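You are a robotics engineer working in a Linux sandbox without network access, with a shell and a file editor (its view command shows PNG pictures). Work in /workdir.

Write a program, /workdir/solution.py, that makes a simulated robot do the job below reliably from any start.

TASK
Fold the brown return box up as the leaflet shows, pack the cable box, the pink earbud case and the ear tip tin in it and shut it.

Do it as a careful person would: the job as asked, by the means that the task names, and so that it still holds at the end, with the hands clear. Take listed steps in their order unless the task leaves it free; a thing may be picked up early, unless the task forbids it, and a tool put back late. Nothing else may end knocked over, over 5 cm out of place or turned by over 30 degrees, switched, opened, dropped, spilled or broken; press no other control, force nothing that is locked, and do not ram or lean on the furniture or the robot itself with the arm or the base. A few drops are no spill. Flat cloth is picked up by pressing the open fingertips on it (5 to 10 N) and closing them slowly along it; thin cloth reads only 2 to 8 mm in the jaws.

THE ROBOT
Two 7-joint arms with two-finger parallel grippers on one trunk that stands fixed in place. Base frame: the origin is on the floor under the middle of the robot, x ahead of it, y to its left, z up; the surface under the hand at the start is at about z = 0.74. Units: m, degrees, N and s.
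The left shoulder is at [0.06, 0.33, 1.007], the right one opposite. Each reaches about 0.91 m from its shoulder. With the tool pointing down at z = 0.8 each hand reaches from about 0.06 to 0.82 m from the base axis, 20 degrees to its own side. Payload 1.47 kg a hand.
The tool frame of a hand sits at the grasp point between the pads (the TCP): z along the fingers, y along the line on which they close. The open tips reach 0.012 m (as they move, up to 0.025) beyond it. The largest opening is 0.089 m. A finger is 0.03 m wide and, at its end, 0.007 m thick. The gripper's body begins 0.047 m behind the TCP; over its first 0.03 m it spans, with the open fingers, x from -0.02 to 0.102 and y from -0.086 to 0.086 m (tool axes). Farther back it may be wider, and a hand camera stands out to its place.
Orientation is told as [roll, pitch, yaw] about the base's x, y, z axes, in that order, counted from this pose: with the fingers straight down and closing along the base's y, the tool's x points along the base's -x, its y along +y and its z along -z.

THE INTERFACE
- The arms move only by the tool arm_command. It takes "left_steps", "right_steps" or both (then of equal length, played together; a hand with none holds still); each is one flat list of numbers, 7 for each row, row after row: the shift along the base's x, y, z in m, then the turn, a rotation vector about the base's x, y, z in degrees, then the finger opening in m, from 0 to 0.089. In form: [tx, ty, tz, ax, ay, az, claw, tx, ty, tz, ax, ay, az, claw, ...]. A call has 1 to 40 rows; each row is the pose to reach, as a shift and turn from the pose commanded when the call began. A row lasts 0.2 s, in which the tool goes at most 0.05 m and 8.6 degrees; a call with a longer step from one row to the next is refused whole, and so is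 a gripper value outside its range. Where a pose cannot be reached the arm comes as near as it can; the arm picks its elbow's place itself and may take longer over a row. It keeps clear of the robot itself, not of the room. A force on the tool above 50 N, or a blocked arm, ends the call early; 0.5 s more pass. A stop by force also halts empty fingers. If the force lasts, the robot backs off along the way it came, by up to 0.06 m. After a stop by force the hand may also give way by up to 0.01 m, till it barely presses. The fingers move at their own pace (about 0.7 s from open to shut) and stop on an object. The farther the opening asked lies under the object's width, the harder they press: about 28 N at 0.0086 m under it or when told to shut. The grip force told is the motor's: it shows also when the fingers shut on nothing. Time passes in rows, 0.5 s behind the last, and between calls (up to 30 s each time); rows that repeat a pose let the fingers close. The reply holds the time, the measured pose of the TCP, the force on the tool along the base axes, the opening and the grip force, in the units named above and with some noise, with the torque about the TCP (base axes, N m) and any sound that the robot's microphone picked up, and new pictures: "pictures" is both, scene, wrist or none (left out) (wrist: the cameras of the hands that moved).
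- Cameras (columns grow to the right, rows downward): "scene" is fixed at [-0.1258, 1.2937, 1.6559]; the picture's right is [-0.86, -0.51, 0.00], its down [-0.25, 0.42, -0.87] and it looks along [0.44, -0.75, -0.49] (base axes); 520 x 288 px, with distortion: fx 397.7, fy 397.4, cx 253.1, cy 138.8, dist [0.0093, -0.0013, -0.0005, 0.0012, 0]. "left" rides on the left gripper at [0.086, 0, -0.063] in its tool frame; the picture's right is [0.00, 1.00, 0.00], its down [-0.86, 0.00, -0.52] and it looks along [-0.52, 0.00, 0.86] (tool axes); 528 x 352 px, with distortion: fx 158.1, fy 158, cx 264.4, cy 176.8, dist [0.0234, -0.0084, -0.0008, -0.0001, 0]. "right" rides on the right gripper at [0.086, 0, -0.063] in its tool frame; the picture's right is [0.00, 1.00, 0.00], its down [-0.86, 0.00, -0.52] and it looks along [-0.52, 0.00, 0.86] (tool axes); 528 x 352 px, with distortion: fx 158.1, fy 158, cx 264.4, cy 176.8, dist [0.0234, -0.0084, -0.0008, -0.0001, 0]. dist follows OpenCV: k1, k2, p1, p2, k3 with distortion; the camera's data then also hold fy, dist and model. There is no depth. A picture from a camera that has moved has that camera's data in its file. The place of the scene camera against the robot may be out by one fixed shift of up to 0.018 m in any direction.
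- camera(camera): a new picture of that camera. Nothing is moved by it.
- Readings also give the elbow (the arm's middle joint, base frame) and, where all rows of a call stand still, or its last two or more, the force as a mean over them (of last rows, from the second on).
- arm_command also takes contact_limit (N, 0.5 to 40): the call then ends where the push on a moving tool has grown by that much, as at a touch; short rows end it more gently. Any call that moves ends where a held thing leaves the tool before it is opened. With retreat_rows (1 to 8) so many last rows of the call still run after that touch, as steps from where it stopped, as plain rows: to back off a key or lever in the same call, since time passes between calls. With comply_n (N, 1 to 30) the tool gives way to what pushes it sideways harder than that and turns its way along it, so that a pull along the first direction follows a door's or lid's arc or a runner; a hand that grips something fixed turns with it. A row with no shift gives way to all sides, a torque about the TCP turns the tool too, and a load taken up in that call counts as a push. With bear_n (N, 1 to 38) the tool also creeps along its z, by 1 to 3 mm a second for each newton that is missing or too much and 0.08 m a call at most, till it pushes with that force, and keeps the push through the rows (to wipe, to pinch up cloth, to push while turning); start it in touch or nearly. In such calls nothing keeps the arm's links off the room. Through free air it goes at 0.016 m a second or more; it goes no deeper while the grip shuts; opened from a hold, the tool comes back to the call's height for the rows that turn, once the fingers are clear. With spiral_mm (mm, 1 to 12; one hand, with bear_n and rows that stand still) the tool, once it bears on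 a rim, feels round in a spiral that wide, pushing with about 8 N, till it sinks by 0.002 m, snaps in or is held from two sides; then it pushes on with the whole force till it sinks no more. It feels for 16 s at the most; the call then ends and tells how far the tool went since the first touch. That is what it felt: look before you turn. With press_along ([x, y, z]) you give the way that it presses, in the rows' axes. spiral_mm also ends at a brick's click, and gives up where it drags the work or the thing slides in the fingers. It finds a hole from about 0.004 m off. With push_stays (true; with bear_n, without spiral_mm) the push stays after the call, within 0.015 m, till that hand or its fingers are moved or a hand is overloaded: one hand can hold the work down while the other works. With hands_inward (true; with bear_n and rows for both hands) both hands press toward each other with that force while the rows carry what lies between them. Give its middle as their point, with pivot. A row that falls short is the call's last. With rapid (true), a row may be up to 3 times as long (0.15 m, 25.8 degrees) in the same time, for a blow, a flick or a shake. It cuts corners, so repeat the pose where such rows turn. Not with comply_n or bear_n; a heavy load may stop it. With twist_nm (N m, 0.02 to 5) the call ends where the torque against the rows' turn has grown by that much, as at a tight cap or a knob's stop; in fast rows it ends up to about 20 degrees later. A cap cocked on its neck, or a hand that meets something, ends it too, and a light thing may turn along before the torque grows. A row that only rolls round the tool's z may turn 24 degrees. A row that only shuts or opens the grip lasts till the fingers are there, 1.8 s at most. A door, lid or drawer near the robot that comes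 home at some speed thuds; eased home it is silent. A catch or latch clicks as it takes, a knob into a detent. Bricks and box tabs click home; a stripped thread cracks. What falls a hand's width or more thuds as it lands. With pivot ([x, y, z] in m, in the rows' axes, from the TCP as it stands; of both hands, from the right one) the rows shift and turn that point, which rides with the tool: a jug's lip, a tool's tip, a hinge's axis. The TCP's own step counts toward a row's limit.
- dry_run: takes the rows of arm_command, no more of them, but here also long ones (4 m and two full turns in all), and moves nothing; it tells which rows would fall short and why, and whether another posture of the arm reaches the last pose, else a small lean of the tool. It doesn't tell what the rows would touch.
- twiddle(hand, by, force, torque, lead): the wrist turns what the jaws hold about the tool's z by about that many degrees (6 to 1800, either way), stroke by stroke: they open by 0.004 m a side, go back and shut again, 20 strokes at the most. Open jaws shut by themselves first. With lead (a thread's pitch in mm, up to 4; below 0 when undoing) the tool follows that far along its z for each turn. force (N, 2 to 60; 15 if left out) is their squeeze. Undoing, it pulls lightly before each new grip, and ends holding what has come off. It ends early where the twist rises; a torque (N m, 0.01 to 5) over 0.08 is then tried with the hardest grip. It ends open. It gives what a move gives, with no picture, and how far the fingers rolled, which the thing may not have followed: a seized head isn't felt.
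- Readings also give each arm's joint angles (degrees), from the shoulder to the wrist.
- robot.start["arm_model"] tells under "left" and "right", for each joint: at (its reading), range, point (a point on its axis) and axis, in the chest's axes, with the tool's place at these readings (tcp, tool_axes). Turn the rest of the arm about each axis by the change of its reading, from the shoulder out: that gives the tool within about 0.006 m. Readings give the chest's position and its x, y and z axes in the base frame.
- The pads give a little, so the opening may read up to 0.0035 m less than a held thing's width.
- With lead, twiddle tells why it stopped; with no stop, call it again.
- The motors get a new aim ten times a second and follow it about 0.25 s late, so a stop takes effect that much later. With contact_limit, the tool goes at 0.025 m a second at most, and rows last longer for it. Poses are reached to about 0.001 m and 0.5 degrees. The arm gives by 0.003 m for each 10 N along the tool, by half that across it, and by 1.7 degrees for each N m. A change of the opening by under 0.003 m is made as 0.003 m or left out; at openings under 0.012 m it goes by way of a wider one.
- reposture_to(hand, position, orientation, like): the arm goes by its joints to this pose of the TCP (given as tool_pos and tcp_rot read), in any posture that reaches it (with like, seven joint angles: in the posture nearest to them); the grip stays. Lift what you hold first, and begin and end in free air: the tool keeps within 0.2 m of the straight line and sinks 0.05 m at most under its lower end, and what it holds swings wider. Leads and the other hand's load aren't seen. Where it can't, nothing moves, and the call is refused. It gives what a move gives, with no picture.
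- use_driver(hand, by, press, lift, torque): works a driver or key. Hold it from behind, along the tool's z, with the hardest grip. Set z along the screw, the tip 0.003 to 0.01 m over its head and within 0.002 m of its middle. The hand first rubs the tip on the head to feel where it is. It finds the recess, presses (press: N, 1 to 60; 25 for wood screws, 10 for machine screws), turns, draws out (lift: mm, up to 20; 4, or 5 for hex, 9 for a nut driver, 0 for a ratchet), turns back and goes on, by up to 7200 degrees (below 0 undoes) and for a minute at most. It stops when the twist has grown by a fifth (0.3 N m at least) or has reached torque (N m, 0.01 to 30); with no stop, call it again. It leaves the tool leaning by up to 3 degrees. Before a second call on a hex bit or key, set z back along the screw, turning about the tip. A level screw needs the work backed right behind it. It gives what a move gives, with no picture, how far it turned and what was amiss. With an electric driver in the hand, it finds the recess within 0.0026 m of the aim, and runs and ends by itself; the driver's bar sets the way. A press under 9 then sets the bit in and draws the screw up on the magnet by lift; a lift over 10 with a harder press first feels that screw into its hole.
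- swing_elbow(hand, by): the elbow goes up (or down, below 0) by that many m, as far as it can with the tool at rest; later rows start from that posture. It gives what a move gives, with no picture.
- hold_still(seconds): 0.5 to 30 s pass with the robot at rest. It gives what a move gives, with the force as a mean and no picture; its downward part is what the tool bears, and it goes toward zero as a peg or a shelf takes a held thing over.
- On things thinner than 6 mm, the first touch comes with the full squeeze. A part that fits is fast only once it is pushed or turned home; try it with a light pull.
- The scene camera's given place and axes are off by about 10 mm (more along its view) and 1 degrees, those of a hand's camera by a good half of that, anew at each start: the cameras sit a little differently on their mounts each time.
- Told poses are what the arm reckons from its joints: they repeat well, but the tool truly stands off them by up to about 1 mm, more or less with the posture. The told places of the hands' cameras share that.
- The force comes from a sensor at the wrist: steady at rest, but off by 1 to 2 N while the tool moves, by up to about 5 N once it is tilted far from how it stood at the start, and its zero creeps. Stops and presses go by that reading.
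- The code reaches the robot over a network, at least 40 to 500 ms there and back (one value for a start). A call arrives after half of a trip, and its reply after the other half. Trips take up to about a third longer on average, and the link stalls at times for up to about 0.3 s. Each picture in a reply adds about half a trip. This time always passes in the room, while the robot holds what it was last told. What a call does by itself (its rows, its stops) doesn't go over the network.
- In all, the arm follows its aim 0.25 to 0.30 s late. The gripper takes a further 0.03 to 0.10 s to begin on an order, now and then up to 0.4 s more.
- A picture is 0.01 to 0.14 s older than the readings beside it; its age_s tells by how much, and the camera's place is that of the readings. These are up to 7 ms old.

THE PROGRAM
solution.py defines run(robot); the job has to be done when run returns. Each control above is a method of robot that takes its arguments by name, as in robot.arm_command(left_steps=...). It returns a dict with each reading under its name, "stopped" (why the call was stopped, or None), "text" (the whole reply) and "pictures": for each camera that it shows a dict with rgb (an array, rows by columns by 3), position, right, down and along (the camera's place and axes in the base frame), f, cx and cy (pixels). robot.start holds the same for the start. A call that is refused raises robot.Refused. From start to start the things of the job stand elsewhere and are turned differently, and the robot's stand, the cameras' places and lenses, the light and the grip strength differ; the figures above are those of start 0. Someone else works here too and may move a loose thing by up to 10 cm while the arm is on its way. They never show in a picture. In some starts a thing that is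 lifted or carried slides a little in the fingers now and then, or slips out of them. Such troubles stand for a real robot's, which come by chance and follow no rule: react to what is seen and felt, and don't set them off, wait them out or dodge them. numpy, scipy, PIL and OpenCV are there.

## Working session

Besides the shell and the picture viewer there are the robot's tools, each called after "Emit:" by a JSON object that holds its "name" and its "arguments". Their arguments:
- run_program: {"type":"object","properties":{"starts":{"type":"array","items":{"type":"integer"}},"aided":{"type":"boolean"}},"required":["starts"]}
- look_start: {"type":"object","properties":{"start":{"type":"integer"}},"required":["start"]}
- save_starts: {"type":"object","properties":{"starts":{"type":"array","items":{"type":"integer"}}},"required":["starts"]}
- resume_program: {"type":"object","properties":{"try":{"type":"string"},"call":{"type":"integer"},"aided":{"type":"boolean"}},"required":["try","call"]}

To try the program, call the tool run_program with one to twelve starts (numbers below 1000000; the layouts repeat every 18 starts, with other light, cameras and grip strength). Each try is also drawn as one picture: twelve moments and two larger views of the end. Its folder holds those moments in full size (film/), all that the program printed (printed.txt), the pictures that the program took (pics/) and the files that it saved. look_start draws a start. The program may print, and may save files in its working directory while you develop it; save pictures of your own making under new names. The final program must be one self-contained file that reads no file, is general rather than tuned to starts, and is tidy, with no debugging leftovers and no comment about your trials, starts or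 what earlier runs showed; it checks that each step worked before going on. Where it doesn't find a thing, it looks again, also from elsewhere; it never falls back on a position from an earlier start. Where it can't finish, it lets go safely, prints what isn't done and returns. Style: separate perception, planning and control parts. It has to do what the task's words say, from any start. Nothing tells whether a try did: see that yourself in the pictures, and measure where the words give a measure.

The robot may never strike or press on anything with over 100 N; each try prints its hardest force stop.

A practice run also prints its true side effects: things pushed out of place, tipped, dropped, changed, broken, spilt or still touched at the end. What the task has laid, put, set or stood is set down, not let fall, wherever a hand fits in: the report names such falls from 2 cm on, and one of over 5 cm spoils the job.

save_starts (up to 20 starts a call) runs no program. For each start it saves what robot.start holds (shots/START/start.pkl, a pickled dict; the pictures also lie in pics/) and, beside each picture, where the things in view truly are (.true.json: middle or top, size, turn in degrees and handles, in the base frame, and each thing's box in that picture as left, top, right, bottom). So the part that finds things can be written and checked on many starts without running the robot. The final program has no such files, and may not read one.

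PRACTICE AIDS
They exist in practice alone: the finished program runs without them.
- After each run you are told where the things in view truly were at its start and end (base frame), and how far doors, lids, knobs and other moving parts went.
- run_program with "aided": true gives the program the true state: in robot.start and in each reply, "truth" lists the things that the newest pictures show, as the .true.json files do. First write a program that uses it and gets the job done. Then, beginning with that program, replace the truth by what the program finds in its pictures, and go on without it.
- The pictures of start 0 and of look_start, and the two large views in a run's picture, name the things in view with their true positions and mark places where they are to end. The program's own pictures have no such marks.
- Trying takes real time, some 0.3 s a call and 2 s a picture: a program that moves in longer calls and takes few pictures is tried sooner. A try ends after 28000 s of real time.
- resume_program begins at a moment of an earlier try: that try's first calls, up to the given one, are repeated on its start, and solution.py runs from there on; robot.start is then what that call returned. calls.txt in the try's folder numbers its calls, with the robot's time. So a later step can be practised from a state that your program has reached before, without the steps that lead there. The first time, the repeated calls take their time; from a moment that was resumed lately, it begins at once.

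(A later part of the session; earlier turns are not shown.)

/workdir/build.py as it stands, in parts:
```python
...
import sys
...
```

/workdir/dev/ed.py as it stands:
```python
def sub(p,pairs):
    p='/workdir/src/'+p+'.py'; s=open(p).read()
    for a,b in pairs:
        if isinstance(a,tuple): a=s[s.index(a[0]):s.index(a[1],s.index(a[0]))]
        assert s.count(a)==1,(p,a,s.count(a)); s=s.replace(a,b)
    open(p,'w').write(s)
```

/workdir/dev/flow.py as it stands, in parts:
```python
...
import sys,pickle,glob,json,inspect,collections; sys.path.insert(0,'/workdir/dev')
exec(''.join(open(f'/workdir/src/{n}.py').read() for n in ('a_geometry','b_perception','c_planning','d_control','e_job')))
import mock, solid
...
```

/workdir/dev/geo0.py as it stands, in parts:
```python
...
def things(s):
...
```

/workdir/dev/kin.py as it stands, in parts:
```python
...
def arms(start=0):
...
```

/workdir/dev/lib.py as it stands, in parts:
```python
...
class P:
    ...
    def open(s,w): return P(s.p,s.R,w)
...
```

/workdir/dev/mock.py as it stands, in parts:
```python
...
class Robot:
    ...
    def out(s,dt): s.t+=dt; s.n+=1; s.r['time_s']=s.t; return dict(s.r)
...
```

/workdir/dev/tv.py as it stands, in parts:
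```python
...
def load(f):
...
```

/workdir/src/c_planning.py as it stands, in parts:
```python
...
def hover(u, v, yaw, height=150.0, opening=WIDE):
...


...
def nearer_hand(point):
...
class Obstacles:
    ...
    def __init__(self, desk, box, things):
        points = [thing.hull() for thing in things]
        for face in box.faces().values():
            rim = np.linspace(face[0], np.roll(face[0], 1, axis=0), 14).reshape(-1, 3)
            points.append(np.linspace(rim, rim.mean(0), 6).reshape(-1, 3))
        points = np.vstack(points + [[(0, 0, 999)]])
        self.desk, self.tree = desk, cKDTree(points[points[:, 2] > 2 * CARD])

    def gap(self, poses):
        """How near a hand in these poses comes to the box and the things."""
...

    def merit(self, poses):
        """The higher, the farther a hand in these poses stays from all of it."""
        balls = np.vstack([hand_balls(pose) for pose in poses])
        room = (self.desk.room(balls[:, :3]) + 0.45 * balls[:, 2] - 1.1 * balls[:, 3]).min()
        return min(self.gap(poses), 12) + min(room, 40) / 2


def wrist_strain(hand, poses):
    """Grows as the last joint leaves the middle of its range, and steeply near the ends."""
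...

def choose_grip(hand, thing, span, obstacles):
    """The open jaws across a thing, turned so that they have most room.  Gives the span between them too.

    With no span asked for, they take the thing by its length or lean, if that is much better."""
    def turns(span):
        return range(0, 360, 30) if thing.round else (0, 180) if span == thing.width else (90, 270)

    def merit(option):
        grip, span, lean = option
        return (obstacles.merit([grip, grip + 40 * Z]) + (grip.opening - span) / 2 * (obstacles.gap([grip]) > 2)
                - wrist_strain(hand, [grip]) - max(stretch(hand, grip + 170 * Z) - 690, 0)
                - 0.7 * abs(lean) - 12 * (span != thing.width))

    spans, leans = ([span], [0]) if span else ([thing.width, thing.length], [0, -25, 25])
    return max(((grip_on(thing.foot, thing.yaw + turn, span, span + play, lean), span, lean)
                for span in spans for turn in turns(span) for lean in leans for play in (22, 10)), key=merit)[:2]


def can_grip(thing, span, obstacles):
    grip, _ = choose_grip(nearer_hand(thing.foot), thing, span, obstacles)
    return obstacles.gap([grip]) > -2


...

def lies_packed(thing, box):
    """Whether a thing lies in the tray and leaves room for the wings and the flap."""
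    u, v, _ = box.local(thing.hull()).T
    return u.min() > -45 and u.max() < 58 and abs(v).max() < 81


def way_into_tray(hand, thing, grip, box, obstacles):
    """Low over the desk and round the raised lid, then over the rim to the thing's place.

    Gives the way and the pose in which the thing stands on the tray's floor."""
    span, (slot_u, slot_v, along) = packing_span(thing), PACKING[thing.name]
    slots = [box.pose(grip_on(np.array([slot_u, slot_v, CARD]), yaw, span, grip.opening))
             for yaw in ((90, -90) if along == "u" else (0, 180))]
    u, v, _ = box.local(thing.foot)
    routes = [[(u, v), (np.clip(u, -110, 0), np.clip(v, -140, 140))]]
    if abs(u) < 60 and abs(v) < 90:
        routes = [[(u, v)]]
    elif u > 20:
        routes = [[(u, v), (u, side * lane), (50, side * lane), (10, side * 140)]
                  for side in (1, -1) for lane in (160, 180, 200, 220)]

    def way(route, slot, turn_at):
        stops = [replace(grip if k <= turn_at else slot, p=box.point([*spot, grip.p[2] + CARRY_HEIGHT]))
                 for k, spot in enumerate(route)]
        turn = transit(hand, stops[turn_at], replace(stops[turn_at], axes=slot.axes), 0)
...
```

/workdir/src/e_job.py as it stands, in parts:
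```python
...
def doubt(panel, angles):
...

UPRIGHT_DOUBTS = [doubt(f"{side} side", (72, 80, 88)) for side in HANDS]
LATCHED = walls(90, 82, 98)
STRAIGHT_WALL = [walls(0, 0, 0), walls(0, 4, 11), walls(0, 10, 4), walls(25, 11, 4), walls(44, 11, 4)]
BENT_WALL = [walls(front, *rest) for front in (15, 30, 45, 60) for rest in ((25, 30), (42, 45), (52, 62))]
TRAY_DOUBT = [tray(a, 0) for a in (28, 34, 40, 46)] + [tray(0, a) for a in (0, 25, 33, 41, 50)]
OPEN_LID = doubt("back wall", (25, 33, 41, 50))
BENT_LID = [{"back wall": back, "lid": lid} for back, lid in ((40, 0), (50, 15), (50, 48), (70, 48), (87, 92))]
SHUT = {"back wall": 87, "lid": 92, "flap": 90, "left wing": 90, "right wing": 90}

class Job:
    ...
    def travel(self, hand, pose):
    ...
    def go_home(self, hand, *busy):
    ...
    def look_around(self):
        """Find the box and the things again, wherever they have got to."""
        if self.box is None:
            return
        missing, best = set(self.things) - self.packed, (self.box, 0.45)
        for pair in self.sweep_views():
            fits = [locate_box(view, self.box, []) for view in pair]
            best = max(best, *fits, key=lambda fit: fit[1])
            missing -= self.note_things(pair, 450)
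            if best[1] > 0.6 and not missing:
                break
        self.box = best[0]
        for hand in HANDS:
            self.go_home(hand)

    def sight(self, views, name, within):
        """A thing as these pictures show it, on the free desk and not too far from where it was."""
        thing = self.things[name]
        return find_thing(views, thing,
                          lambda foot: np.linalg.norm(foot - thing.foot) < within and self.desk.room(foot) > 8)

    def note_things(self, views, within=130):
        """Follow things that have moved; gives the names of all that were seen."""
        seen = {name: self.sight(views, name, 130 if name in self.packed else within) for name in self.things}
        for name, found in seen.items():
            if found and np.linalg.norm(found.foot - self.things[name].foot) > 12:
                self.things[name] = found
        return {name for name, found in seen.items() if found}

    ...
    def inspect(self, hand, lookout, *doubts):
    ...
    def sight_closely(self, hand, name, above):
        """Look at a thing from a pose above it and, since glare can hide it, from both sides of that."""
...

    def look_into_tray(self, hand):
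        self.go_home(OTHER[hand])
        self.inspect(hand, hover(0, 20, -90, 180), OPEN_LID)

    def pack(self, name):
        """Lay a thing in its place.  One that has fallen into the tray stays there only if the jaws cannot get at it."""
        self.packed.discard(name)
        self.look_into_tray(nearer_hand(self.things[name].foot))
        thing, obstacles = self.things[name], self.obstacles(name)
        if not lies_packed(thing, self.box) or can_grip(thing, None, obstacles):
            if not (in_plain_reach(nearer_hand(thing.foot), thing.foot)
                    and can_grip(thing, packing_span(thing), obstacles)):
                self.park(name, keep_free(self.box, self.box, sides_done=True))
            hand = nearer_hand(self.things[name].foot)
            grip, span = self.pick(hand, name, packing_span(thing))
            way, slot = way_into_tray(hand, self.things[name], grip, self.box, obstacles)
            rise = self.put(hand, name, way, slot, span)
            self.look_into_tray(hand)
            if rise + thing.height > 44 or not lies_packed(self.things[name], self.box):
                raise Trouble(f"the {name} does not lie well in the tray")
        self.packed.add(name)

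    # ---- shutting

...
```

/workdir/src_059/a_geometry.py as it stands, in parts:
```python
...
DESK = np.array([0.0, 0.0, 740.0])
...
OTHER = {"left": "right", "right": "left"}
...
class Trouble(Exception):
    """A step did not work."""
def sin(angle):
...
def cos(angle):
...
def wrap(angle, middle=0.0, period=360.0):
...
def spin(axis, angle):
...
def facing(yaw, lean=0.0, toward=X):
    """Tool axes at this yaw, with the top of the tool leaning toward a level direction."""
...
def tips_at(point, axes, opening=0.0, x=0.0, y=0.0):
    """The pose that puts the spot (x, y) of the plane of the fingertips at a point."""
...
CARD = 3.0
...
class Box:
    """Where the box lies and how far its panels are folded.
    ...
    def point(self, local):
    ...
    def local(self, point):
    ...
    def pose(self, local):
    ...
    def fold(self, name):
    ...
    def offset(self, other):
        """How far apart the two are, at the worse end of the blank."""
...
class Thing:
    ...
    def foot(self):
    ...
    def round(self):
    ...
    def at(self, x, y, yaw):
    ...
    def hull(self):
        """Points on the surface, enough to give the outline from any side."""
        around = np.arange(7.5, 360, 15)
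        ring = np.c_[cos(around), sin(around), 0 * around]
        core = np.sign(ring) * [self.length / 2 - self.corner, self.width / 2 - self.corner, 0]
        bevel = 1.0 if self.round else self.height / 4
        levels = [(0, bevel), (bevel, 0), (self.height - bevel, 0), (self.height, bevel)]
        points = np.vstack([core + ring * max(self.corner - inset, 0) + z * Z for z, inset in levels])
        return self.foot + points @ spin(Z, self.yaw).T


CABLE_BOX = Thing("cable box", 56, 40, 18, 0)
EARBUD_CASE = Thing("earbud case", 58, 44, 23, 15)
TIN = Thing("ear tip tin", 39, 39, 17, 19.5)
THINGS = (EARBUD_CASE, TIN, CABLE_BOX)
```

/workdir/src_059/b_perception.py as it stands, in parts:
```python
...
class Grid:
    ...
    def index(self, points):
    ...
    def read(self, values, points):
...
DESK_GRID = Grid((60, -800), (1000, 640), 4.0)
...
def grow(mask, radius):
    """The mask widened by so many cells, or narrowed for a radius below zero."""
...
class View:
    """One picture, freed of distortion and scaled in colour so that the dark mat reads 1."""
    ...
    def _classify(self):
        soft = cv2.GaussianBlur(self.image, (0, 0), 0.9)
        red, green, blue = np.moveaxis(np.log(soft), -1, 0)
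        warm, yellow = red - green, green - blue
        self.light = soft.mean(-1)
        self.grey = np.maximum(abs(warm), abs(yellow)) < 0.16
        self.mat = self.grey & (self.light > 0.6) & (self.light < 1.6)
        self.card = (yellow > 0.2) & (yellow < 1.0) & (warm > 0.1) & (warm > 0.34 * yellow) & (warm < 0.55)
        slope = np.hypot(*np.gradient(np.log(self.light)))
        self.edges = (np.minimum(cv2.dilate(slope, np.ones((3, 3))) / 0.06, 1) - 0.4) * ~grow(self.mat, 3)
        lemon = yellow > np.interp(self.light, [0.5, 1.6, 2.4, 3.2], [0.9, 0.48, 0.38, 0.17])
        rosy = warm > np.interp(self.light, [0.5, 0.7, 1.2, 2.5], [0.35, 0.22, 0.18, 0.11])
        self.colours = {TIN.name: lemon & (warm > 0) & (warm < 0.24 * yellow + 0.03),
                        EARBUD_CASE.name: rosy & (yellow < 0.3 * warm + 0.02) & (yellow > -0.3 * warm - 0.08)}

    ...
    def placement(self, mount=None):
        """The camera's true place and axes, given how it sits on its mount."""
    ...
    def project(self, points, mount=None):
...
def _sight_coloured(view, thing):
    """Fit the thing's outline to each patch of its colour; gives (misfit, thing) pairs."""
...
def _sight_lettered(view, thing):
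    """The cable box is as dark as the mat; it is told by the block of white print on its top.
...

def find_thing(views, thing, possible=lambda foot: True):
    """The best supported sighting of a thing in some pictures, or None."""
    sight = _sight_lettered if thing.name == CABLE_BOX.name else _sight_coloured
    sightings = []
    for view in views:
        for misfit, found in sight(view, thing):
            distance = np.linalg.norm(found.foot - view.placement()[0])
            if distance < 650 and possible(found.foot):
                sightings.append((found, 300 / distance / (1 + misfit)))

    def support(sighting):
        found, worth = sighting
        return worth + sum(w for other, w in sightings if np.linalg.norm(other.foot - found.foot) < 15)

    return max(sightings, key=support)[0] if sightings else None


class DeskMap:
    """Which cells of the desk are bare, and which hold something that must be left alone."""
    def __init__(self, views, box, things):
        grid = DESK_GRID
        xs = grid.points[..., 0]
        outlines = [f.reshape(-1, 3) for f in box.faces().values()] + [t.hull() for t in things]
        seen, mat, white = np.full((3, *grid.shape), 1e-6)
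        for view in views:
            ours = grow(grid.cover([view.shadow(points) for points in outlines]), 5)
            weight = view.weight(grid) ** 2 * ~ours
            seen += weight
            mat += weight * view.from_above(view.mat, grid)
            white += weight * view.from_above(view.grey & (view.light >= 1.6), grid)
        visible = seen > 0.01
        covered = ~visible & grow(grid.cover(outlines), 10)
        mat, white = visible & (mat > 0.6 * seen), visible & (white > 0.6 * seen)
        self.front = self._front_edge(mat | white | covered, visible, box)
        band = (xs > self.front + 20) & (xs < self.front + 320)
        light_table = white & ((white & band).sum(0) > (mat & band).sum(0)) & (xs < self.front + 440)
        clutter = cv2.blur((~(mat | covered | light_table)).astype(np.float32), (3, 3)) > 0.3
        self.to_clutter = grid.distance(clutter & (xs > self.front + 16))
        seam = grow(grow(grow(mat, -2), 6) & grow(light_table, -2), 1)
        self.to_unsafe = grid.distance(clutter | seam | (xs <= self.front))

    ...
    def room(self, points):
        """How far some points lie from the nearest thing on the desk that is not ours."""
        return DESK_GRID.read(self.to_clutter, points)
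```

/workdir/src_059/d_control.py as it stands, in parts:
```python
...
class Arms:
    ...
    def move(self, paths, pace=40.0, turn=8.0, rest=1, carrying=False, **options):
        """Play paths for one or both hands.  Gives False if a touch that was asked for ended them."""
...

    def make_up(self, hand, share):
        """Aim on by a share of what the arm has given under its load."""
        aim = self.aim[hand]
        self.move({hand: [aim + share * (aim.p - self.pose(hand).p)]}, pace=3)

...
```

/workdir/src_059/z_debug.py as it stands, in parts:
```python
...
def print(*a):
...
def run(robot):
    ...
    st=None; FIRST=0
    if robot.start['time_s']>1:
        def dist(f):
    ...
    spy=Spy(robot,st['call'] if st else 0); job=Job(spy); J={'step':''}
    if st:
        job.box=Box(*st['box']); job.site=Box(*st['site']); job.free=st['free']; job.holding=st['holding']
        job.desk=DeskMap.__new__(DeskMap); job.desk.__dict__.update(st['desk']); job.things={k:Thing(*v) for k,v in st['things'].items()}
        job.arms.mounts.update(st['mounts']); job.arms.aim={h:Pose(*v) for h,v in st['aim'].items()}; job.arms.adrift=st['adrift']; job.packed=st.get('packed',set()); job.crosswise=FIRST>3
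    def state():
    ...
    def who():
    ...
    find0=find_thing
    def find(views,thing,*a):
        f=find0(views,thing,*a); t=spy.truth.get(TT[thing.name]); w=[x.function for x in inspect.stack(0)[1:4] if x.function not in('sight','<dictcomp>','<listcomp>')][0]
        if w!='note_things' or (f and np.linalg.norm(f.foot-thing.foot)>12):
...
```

View /workdir/v/f.png

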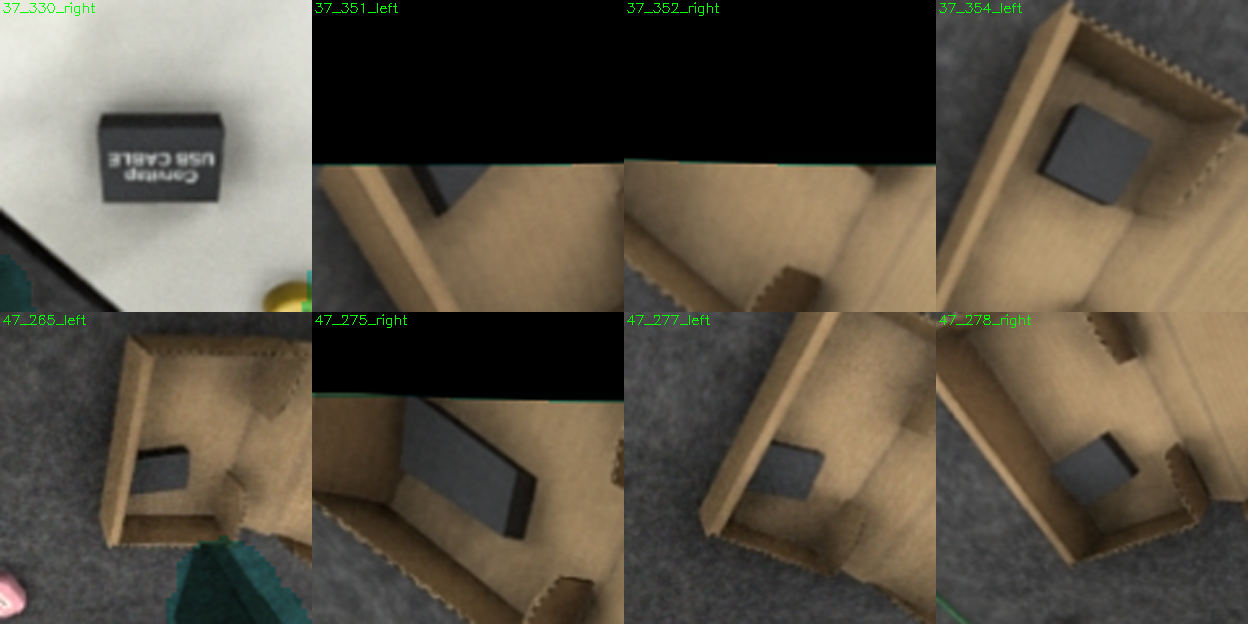

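```bash
cd /workdir && python3 - <<'E'
exec(open('dev/ed.py').read())
sub('a_geometry',[('''        return self.foot + points @ spin(Z, self.yaw).T
''','''        return self.foot + points @ spin(Z, self.yaw).T

    def skin(self):
        """Points all over the sides, not only at the corners."""
        hull = self.hull()
        return np.linspace(hull, np.roll(hull, 1, axis=0), 6, endpoint=False).reshape(-1, 3)
''')])
sub('b_perception',[
('''(yellow > -0.3 * warm - 0.08)}''','''(yellow > -0.3 * warm - 0.08),
                        CABLE_BOX.name: (warm < 0.1) & (yellow < 0.16) & (self.light < 1.5)}'''),
('''def find_thing(views, thing, possible=lambda foot: True):''','''def find_thing(views, thing, possible=lambda foot: True, by_print=True):'''),
('''_sight_lettered if thing.name == CABLE_BOX.name else''','''_sight_lettered if by_print and thing.name == CABLE_BOX.name else'''),
('''        seam = grow(''','''        self.bulky = grow(grow(clutter, -3), 5)
        seam = grow('''),
('''        return DESK_GRID.read(self.to_clutter, points)''','''        return DESK_GRID.read(self.to_clutter, points)

    def taken(self, point):
        """Whether something large stands at this point."""
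        return DESK_GRID.read(self.bulky, point)'''),
])
sub('c_planning',[
("points = [thing.hull() for thing in things]","points = [thing.skin() for thing in things]"),
('''    def merit(self, poses):
        """The higher''','''    def clearance(self, points):
        return self.tree.query(points)[0].min()

    def merit(self, poses):
        """The higher'''),
('''        return (obstacles.merit([grip, grip + 40 * Z]) + (grip.opening - span) / 2 * (obstacles.gap([grip]) > 2)
''','''        gap = obstacles.gap(descent(grip))
        return (obstacles.merit([grip, grip + 40 * Z]) + (grip.opening - span) / 2 * (gap > 2) + 5 * min(gap, 0)
'''),
('''def choose_grip(''','''def descent(pose):
    return [pose + height * Z for height in (40, 20, 0)]


def choose_grip('''),
('''    return obstacles.gap([grip]) > -2
''','''    return obstacles.gap(descent(grip)) > -1


def choose_drag(hand, thing, box, obstacles):
    """Shut fingers on top of a thing in the tray, and the short shift that gives it most room."""
    skin = thing.skin()
    shift = max((length * (cos(angle) * X + sin(angle) * Y) for length in (12, 24) for angle in range(0, 360, 20)),
                key=lambda shift: obstacles.clearance(skin + shift) + obstacles.clearance(skin + shift / 2))
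    touch = max((tips_at(thing.foot + (CARD + thing.height) * Z, facing(box.yaw + turn)) for turn in range(0, 360, 90)),
                key=lambda pose: obstacles.merit([pose, pose + shift]) - wrist_strain(hand, [pose]))
    return touch, shift
'''),
('''def lies_packed(''','''def over_tray(box, point):
    u, v, _ = box.local(point)
    return abs(u) < 60 and abs(v) < 90


def lies_packed('''),
("    if abs(u) < 60 and abs(v) < 90:\n","    if over_tray(box, thing.foot):\n"),
])
sub('e_job',[
(("BENT_LID = ","SHUT = "),'''BENT_LID = [lid(40, 0), lid(50, 15), lid(50, 48), lid(70, 48), lid(84, 62, 70), lid(85, 78, 93), lid(87, 92, 90)]
'''),
('''SHUT = {"back wall": 87, "lid": 92, "flap": 90, "left wing": 90, "right wing": 90}''','''SHUT = {**BENT_LID[-1], "left wing": 90, "right wing": 90}'''),
('''

UPRIGHT_DOUBTS =''','''

def lid(back_wall, top, flap=55):
    return {"back wall": back_wall, "lid": top, "flap": flap}


UPRIGHT_DOUBTS ='''),
("        self.box = best[0]\n","        if best[0].offset(self.box) > 35:\n            self.box = best[0]\n"),
(('''        """A thing as these pictures show it, on''','''    def note_things'''),'''        """A thing as these pictures show it, not too far from where it was.

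        Against the card of the tray the cable box is found by its shape as well, in case its print is hidden."""
        thing = self.things[name]

        def possible(foot):
            distance = np.linalg.norm(foot - thing.foot)
            return distance < 25 or (distance < within and not self.desk.taken(foot))

        found = find_thing(views, thing, possible)
        if found is None and name == CABLE_BOX.name and self.box.fold("back wall") > 10:
            return find_thing(views, thing, partial(over_tray, self.box), by_print=False)
        return found

'''),
(('''    def pack(self, name):''','''        if not lies_packed(thing, self.box) or can_grip'''),'''    def loosen(self, name):
        """Draw a thing that has fallen into the tray away from the walls, until the jaws can get at it."""
        for _ in range(3):
            thing, obstacles = self.things[name], self.obstacles(name)
            if not over_tray(self.box, thing.foot) or can_grip(thing, None, obstacles):
                return
            hand = nearer_hand(thing.foot)
            touch, shift = choose_drag(hand, thing, self.box, obstacles)
            self.go_home(OTHER[hand])
            self.travel(hand, touch + 60 * Z)
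            self.arms.drag(hand, touch, shift)
            self.things[name] = thing.at(*(thing.foot + shift)[:2], thing.yaw)
            self.look_into_tray(hand)

    def pack(self, name):
        """Lay a thing in its place.  One that has fallen into the tray stays there only if the jaws cannot get at it."""
        self.packed.discard(name)
        self.look_into_tray(nearer_hand(self.things[name].foot))
        self.loosen(name)
        thing, obstacles = self.things[name], self.obstacles(name)
'''),
('''        self.inspect(hand, hover(0, 20, -90, 180), OPEN_LID)
''','''        self.inspect(hand, hover(0, 20, -90, 180), OPEN_LID)
'''),
('''            if found and np.linalg.norm(found.foot - self.things[name].foot) > 12:
''','''            least = 0 if found and over_tray(self.box, found.foot) else 12
            if found and np.linalg.norm(found.foot - self.things[name].foot) > least:
'''),
])
sub('d_control',[('''    def make_up(''','''    def drag(self, hand, pose, shift):
        """Set the fingertips lightly on something near a pose, draw it along and rise again."""
        if self.move({hand: [pose - 5 * Z]}, pace=4, rest=0, contact_limit=2.5):
            raise Trouble("the fingertips met nothing")
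        self.move({hand: [self.aim[hand]] * 3 + [self.aim[hand] + shift]}, pace=3, bear_n=4.0)
        self.move({hand: [self.aim[hand] + 50 * Z]}, pace=15, rest=0)

    def make_up(''')])
E
sed -n '/def note_things/,/def observe/p' src/e_job.py; cat dev/flow.py | head -70
```

```text
    def note_things(self, views, within=130):
        """Follow things that have moved; gives the names of all that were seen."""
        seen = {name: self.sight(views, name, 130 if name in self.packed else within) for name in self.things}
        for name, found in seen.items():
            least = 0 if found and over_tray(self.box, found.foot) else 12
            if found and np.linalg.norm(found.foot - self.things[name].foot) > least:
                self.things[name] = found
        return {name for name, found in seen.items() if found}

    def observe(self, hand, *doubts):
"flow check with a perfect robot and stubbed vision: hand-hand gaps, reach, time"
import sys,pickle,glob,json,inspect,collections; sys.path.insert(0,'/workdir/dev')
exec(''.join(open(f'/workdir/src/{n}.py').read() for n in ('a_geometry','b_perception','c_planning','d_control','e_job')))
import mock, solid
class R(mock.Robot):
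    def camera(s,camera): s.t+=.3; return {'pictures':{camera:None}}
class V:
    def stray_card(s,b): return 0
Arms.view=lambda s,h,p:V()
Arms.twisted=lambda s,h:False
Arms.grips=lambda s,*a:True
Arms.wait=lambda s,t:None
Arms.feel_desk=lambda s,h,p:(s.move({h:[p]}),0.5)[1]
Arms.set_down=lambda s,h,p,depth=8:(s.move({h:[p]}),0.0)[1]
find_thing=lambda v,t,*a:t
def locate_box(v,b,d):
    if J.step.startswith('fold the') and 'ears' in J.step and J.swept>=2: b=b.folded({list(c[0])[0]:90 for c in d})
    return b,1
es0=ear_sweep
def ear_sweep(*a): J.swept+=1; return es0(*a)
Job.pinch_walls=lambda s:True
ce=Job.curl_edge
def curl(s,h,c,top=40):
    s.arms.force=lambda hand:s.box.axes@c.way*9+30*Z; return ce(s,h,c,top)
Job.curl_edge=curl
send0=Arms._send; W=collections.defaultdict(lambda:[999,0,999,999,None,None,None,None,999,None,0,None]); SEEN={}
def send(s,rows,o):
    w=J.step
    for row in rows:
        P={**s.aim,**row}; a,b=(hand_balls(P[h]) for h in HANDS)
        g=(np.linalg.norm(a[:,None,:3]-b[:,:3],axis=-1)-a[:,None,3]-b[:,3]).min(); x=W[w]
        if g<25: g=solid.gap(*P.values())
        who=next(f.function for f in inspect.stack(0)[1:] if f.function not in ('move','go','go_both','send'))
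        if g<x[0]: x[0]=g; x[4]=(K,who)
        for h in row:
            if row[h].p[2]<130:
                k=repr(J.box)
                if k not in SEEN: q=solid.panel_points(J.box); SEEN[k]=q[q[:,2]>8][::5]
                q=SEEN[k]; q=q[np.linalg.norm(q-row[h].p,axis=1)<150]
                if len(q):
                    g=solid.sdf(row[h],q,False).min()
                    if g<x[8]: x[8]=g; x[9]=(K,h[0],who)
            way,_=outward(h,row[h].p); roll=SIGN[h]*hand_yaw(h,row[h])-180-SIGN[h]*np.degrees(np.arctan2(way[1],way[0]))
            if abs(roll)>abs(x[10]): x[10]=roll; x[11]=(K,h[0],who)
        for h in row:
            d=stretch(h,row[h])
            if d>x[1]: x[1]=d; x[5]=(K,h[0])
            if d<x[2]: x[2]=d; x[6]=(K,h[0])
            if wrist(row[h])[0]<x[3]: x[3]=wrist(row[h])[0]; x[7]=K
    return send0(s,rows,o)
Arms._send=send
for K in (map(int,sys.argv[1:]) if sys.argv[1:] else range(18)):
    r=R(K); r.r.update({h+'_grasp_force':0 for h in HANDS}); J=Job(r); J.arms.force=lambda h:30*Z; T={t['name']:t for t in r.r['truth']}; b=T['brown return box']
    J.box=Box(b['centre'][0]*1000,b['centre'][1]*1000,b['yaw']+90)
    try: J.things={t.name:t.at(T[n]['centre'][0]*1000,T[n]['centre'][1]*1000,T[n]['yaw']) for t,n in zip(THINGS,('pink earbud case','ear tip tin','cable box'))}
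    except KeyError: print(K,'no truth'); continue
    D=DeskMap.__new__(DeskMap); D.front={0:348,1:348,16:340,5:296,8:300,9:300,3:252,6:248,7:248}.get(K,220); P=DESK_GRID.points
    cl=(P[...,0]>D.front+480)|(P[...,1]>350)|(P[...,1]<-520); D.to_clutter=DESK_GRID.distance(cl); D.to_unsafe=DESK_GRID.distance(cl|(P[...,0]<D.front)); J.desk=D
    J.site=choose_site(D); J.free=keep_free(J.box,J.site,False); J.step='x'
    for h in HANDS: J.arms.unwind(h,hover(480,200*SIGN[h],90*SIGN[h],270))
    for n,f in J.steps()[1:]:
        J.step=n; J.swept=0; f()
    J.withdraw(); print(K,r.n,round(r.t),end='; ')
print()
for k,x in W.items(): print(f'{k:24s} gap {x[0]:.0f} {x[4]}  max {x[1]:.0f} {x[5]}  min {x[2]:.0f} {x[6]} x {x[3]:.0f} {x[7]} box {x[8]:.0f} {x[9]} roll {x[10]:.0f} {x[11]}'.replace("'",''))
```

```bash
cd /workdir && python3 - <<'E'
exec(open('dev/ed.py').read())
sub('e_job',[
('''            least = 0 if found and over_tray(self.box, found.foot) else 12
            if found and np.linalg.norm(found.foot - self.things[name].foot) > least:
''','''            if found and np.linalg.norm(found.foot - self.things[name].foot) > 12:
'''),
(('''    def look_into_tray(self, hand):''','''        thing, obstacles = self.things[name], self.obstacles(name)
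        if not lies_packed'''),'''    def look_into_tray(self, hand):
        self.go_home(OTHER[hand])
        self.inspect(hand, TRAY_LOOKOUT, OPEN_LID)

    def loosen(self, hand, name):
        """Draw a thing that has fallen into the tray away from the walls, until the jaws can get at it."""
        for drags_left in (3, 2, 1, 0):
            thing = self.things[name] = self.sight_closely(hand, name, self.box.pose(TRAY_LOOKOUT))
            if can_grip(thing, None, self.obstacles(name)) or not drags_left:
                return
            touch, shift = choose_drag(hand, thing, self.box, self.obstacles(name))
            self.travel(hand, touch + 60 * Z)
            self.arms.drag(hand, touch, shift)
            self.look_into_tray(hand)

    def pack(self, name):
        """Lay a thing in its place.  One that has fallen into the tray stays there only if the jaws cannot get at it."""
        self.packed.discard(name)
        hand = nearer_hand(self.things[name].foot)
        self.look_into_tray(hand)
        if over_tray(self.box, self.things[name].foot):
            self.loosen(hand, name)
'''),
('''OPEN_LID = doubt(''','''TRAY_LOOKOUT = hover(0, 20, -90, 180)
OPEN_LID = doubt('''),
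])
E
sed -i 's/^find_thing=lambda v,t,\*a:t/find_thing=lambda v,t,*a,**k:t/' dev/flow.py
sed -i 's/def find(views,thing,\*a):/def find(views,thing,*a,**k):/; s/f=find0(views,thing,\*a); t=/f=find0(views,thing,*a,**k); t=/' src/z_debug.py
cat > dev/rate3.py <<'E'
"sight() on saved views with the saved desk map: phantoms that pass the 'taken' test; plain cable box sightings"
import sys; exec(open('/workdir/dev/tv.py').read().split("if __name__")[0])
from multiprocessing import Pool
TT={'earbud case':'pink earbud case','ear tip tin':'ear tip tin','cable box':'cable box'}
def one(d):
    st=pickle.load(open(d+'/state_01.pkl','rb')); D=DeskMap.__new__(DeskMap); D.__dict__.update(st['desk']); D.bulky=grow(grow(D.to_clutter==0,-3),5); out=[]
    for f in sorted(glob.glob(d+'/view_*.pkl')):
        x=pickle.load(open(f,'rb'))
        if not x['truth'] or not x['box']: continue
        v=View(x['pic'],x['hand'],x['balls'],x['mounts']); B=Box(*x['box'])
        for t in THINGS:
            T=x['truth'].get(TT[t.name]); c=np.array(T['centre'])*1000-DESK
            for m,s in (_sight_lettered if t is CABLE_BOX else _sight_coloured)(v,t):
                e=np.linalg.norm((s.foot-c)[:2])
                if e>45 and np.linalg.norm(s.foot-v.placement()[0])<650: out.append(f'phantom {f[14:]} {t.name} {e:.0f} taken={D.taken(s.foot)} room={D.room(s.foot):.0f}')
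            if t is CABLE_BOX and B.fold('back wall')>10:
                for m,s in _sight_coloured(v,t):
                    if over_tray(B,s.foot): out.append(f'plain {f[14:]} m{m:.1f} e{np.round((s.foot-c)[:2])} {wrap(s.yaw-T["yaw"],0,180):.0f}')
    return out
with Pool(2) as p:
    for o in p.map(one,sum((sorted(glob.glob('/workdir/runs/'+a)) for a in sys.argv[1:]),[])): print(*o,sep='\n') if o else 0
E
time python3 dev/rate3.py '057_*' > /tmp/r3.txt; grep -c phantom /tmp/r3.txt; grep phantom /tmp/r3.txt | head -30; grep plain /tmp/r3.txt | grep -E 'start(37|47)' | head -24;  grep plain /tmp/r3.txt | grep -vE 'start(37|47)' | awk 'NR%4==0' | head -30
```

```text
2
phantom 057_start36/view_338_right.pkl cable box 378 taken=False room=109
phantom 057_start51/view_194_right.pkl cable box 476 taken=False room=275
plain 057_start37/view_342_left.pkl m2.3 e[-1. -2.] 2
plain 057_start37/view_343_right.pkl m3.2 e[-2.  3.] -3
plain 057_start37/view_354_left.pkl m2.5 e[ 1. -2.] -2
plain 057_start37/view_360_left.pkl m1.6 e[-1.  0.] 0
plain 057_start37/view_363_left.pkl m1.5 e[-1. -2.] 1
plain 057_start37/view_365_left.pkl m3.0 e[-3. -1.] -2
plain 057_start37/view_368_left.pkl m1.7 e[ 1. -1.] 0
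plain 057_start37/view_375_left.pkl m2.4 e[-2. -2.] 2
plain 057_start37/view_376_right.pkl m3.1 e[-2.  4.] -2
plain 057_start37/view_387_left.pkl m2.6 e[ 1. -2.] -2
plain 057_start37/view_393_left.pkl m1.6 e[-0.  0.] 1
plain 057_start37/view_396_left.pkl m1.8 e[-2. -2.] 2
plain 057_start37/view_398_left.pkl m3.0 e[-3. -2.] -2
plain 057_start37/view_401_left.pkl m1.7 e[ 1. -1.] -1
plain 057_start37/view_408_left.pkl m2.5 e[-1. -2.] 2
plain 057_start37/view_420_left.pkl m2.5 e[ 1. -2.] -2
plain 057_start37/view_426_left.pkl m1.4 e[-1.  1.] 0
plain 057_start37/view_429_left.pkl m1.4 e[-1. -2.] 1
plain 057_start37/view_431_left.pkl m2.7 e[-3. -1.] -2
plain 057_start37/view_434_left.pkl m1.6 e[ 1. -1.] -0
plain 057_start37/view_441_left.pkl m2.4 e[-1. -2.] 1
plain 057_start37/view_442_right.pkl m3.3 e[-2.  4.] -2
plain 057_start37/view_453_left.pkl m2.8 e[ 1. -2.] -0
plain 057_start37/view_459_left.pkl m1.6 e[-1.  0.] -0
plain 057_start36/view_317_left.pkl m1.2 e[-1.  0.] 1
plain 057_start36/view_353_left.pkl m1.5 e[-1. -1.] 1
plain 057_start39/view_342_right.pkl m1.5 e[-1.  0.] 1
plain 057_start39/view_369_right.pkl m1.0 e[-0. -1.] -0
plain 057_start40/view_334_right.pkl m1.8 e[-1. -3.] 1
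plain 057_start40/view_375_left.pkl m1.6 e[-1. -1.] 1
plain 057_start42/view_353_right.pkl m3.2 e[-2.  5.] -3
plain 057_start42/view_390_left.pkl m2.9 e[-1. -4.] 3
plain 057_start42/view_414_left.pkl m1.6 e[-1. -4.] 1
plain 057_start43/view_352_right.pkl m1.2 e[-2.  2.] 1
plain 057_start46/view_321_left.pkl m1.4 e[-0.  0.] 1
plain 057_start46/view_346_left.pkl m1.1 e[-0.  0.] -0
plain 057_start46/view_364_left.pkl m1.0 e[-0.  0.] -1
plain 057_start46/view_382_left.pkl m1.0 e[-0.  1.] -0
plain 057_start46/view_400_left.pkl m1.0 e[0. 0.] -1
plain 057_start46/view_446_left.pkl m1.5 e[-0. -2.] 1
plain 057_start46/view_493_left.pkl m2.3 e[-1.  1.] 1
plain 057_start46/view_543_left.pkl m2.5 e[-1.  0.] 1
plain 057_start48/view_300_right.pkl m1.3 e[-1. -1.] 0
plain 057_start48/view_338_left.pkl m1.4 e[-1. -3.] 1
plain 057_start48/view_358_left.pkl m1.7 e[-1. -2.] 1
plain 057_start50/view_345_right.pkl m1.1 e[ 0. -1.] 2
plain 057_start51/view_290_left.pkl m1.7 e[-2. -1.] 1
plain 057_start51/view_324_right.pkl m2.8 e[-2.  5.] -4
real	2m56.033s
user	5m33.286s
sys	0m10.428s
```

```bash
cd /workdir && sed -i "s/job.desk.__dict__.update(st\['desk'\]);/job.desk.__dict__.update(st['desk']); job.desk.bulky=grow(grow(job.desk.to_clutter==0,-3),5);/" src/z_debug.py && cat > /tmp/ph.py <<'E'
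exec(open('/workdir/dev/tv.py').read().split("if __name__")[0])
ims=[]
for f in ('057_start36/view_338_right.pkl','057_start51/view_194_right.pkl'):
    x=pickle.load(open('/workdir/runs/'+f,'rb')); v=View(x['pic'],x['hand'],x['balls'],x['mounts']); im=np.clip(v.image*70,0,255).astype(np.uint8)[...,::-1].copy()
    for m,s in _sight_lettered(v,CABLE_BOX):
        p=v.project(s.foot+18*Z).astype(int); cv2.circle(im,tuple(map(int,p)),22,(0,0,255),1); print(f,round(m,2),s.foot.round(),np.linalg.norm(s.foot-v.placement()[0]).round())
    ims.append(im)
cv2.imwrite('/workdir/v/f.png',np.hstack(ims))
E
python3 /tmp/ph.py; (python3 dev/flow.py > /tmp/flow_new.txt 2>&1 &)
```

```text
057_start36/view_338_right.pkl 3.2 [ 307. -256.    0.] 340.0
057_start51/view_194_right.pkl 3.43 [297.  42.   0.] 418.0
057_start51/view_194_right.pkl 0.43 [ 602. -323.    0.] 382.0
```

View /workdir/v/f.png

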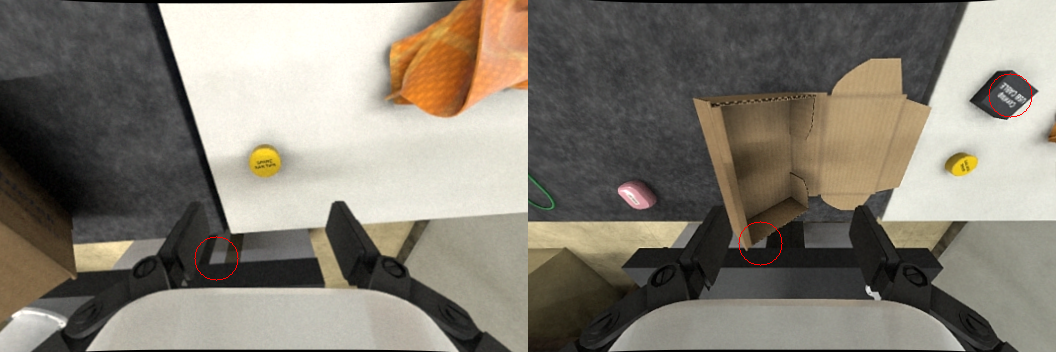

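```bash
cd /workdir && python3 - <<'E'
exec(open('dev/ed.py').read())
sub('b_perception',[("self.bulky = grow(grow(clutter, -3), 5)","self.bulky = grow(grow(clutter, -3), 5) | (xs <= self.front)"),
('"""Whether something large stands at this point."""','"""Whether something large stands at this point, or the desk has ended."""')])
E
python3 build.py hook=dev/hook_faults.py; sleep 200; cat /tmp/flow_new.txt
```

```text
(no output)
```

```bash
cd /workdir && sleep 120; cat /tmp/flow_new.txt; ps aux | grep flow | head -3
```

```text
0 260 660; 1 260 657; 2 250 638; 3 271 674; 4 271 692; 5 252 649; 6 250 639; 7 260 657; 8 270 676; 9 252 646; 10 262 664; 11 240 623; 12 251 639; 13 271 680; 14 261 667; 15 260 659; 16 251 646; 17 250 641; 
raise the right side     gap 8 (14, fold_panel)  max 671 (4, l)  min 253 (2, r) x 292 17 box 999 None roll 131 (14, l, travel)
raise the left side      gap 8 (14, fold_panel)  max 672 (4, l)  min 274 (4, r) x 276 4 box 8 (4, r, press) roll 146 (4, r, travel)
lay the box crosswise    gap 27 (11, travel)  max 670 (0, r)  min 237 (17, r) x 229 3 box 16 (0, r, carry_box) roll 146 (4, r, travel)
fold the back ears in    gap 45 (10, fold_ears)  max 662 (0, r)  min 312 (2, r) x 318 2 box 5 (4, r, fold_ears) roll 135 (2, r, travel)
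fold the front ears in   gap 45 (10, fold_ears)  max 650 (0, l)  min 287 (2, l) x 318 2 box 5 (0, l, fold_ears) roll 39 (2, l, travel)
raise the front wall     gap 16 (13, raise_front_wall)  max 674 (0, l)  min 408 (2, l) x 350 2 box 26 (0, l, raise_front_wall) roll 45 (2, l, travel)
lock the inner wall      gap 10 (4, lock_inner_wall)  max 597 (0, r)  min 408 (0, l) x 430 0 box -3 (0, l, lock_inner_wall) roll 37 (2, r, travel)
crease the back wall     gap 93 (2, travel)  max 630 (0, r)  min 438 (4, r) x 490 4 box 7 (0, r, squeeze) roll 44 (2, r, travel)
fold the left wing       gap 9 (4, curl_edge)  max 687 (0, r)  min 408 (0, l) x 430 0 box 15 (0, l, press) roll 108 (2, r, fold_panel)
fold the right wing      gap 30 (2, curl_edge)  max 596 (0, r)  min 300 (4, r) x 309 4 box 70 (0, r, curl_edge) roll 118 (4, r, curl_edge)
fold the flap            gap 12 (4, curl_edge)  max 505 (0, r)  min 376 (2, r) x 380 4 box 39 (0, r, curl_edge) roll 107 (2, r, travel)
raise the back wall      gap 86 (2, travel)  max 643 (0, r)  min 408 (0, l) x 430 0 box -9 (0, r, swing_tray) roll 45 (2, l, travel)
pack the cable box       gap 130 (2, travel)  max 699 (16, r)  min 211 (11, r) x 270 4 box 3 (4, r, squeeze) roll -81 (10, r, travel)
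pack the earbud case     gap 95 (2, travel)  max 665 (16, l)  min 228 (2, l) x 276 2 box 28 (15, l, put) roll 126 (12, l, put)
pack the ear tip tin     gap 123 (2, travel)  max 690 (0, r)  min 214 (17, r) x 256 2 box 1 (14, r, put) roll 55 (4, r, put)
shut the lid             gap 29 (0, shut_lid)  max 638 (0, l)  min 408 (0, l) x 430 0 box -34 (0, r, shut_lid) roll 119 (2, l, shut_lid)
agent    10647  0.0  0.0   4320  2636 ?        S    17:14   0:00 grep flow
```

```bash
cd /workdir && python3 - <<'E'
s=open('dev/hook_faults.py').read()
s=s[:s.index('PLAN={')]+'''PLAN={
0:[('pack','tin',(-18,0)),('abort','shut',['go_both',7])],
1:[('pack','cable',(0,0))],
2:[('park','right side',.5),('pack','earbud',(0,0))],
3:[('pack','earbud',(-25,45)),('abort','shut',['go_both',9])],
5:[('pack','cable',(-28,45))],
8:[('abort','crease the back',['swing_tray',2]),('pack','tin',(-5,0))],
9:[('abort','the flap',['fold_panel',12]),('pack','earbud',(-12,0))],
10:[('pack','earbud',(-30,40))],
11:[('pack','cable',(-12,30))],
13:[('abort','right side',['fold_panel',12]),('abort','back ears',['fold_ears',8])],
15:[('abort','shut',['go_both',10]),('pack','tin',(25,0))],
17:[('abort','left side',['fold_panel',8]),('abort','shut',['go_both',6])],
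}
'''
open('dev/hook_faults.py','w').write(s)
E
python3 build.py tries=6 hook=dev/hook_faults.py
```

```text
(no output)
```

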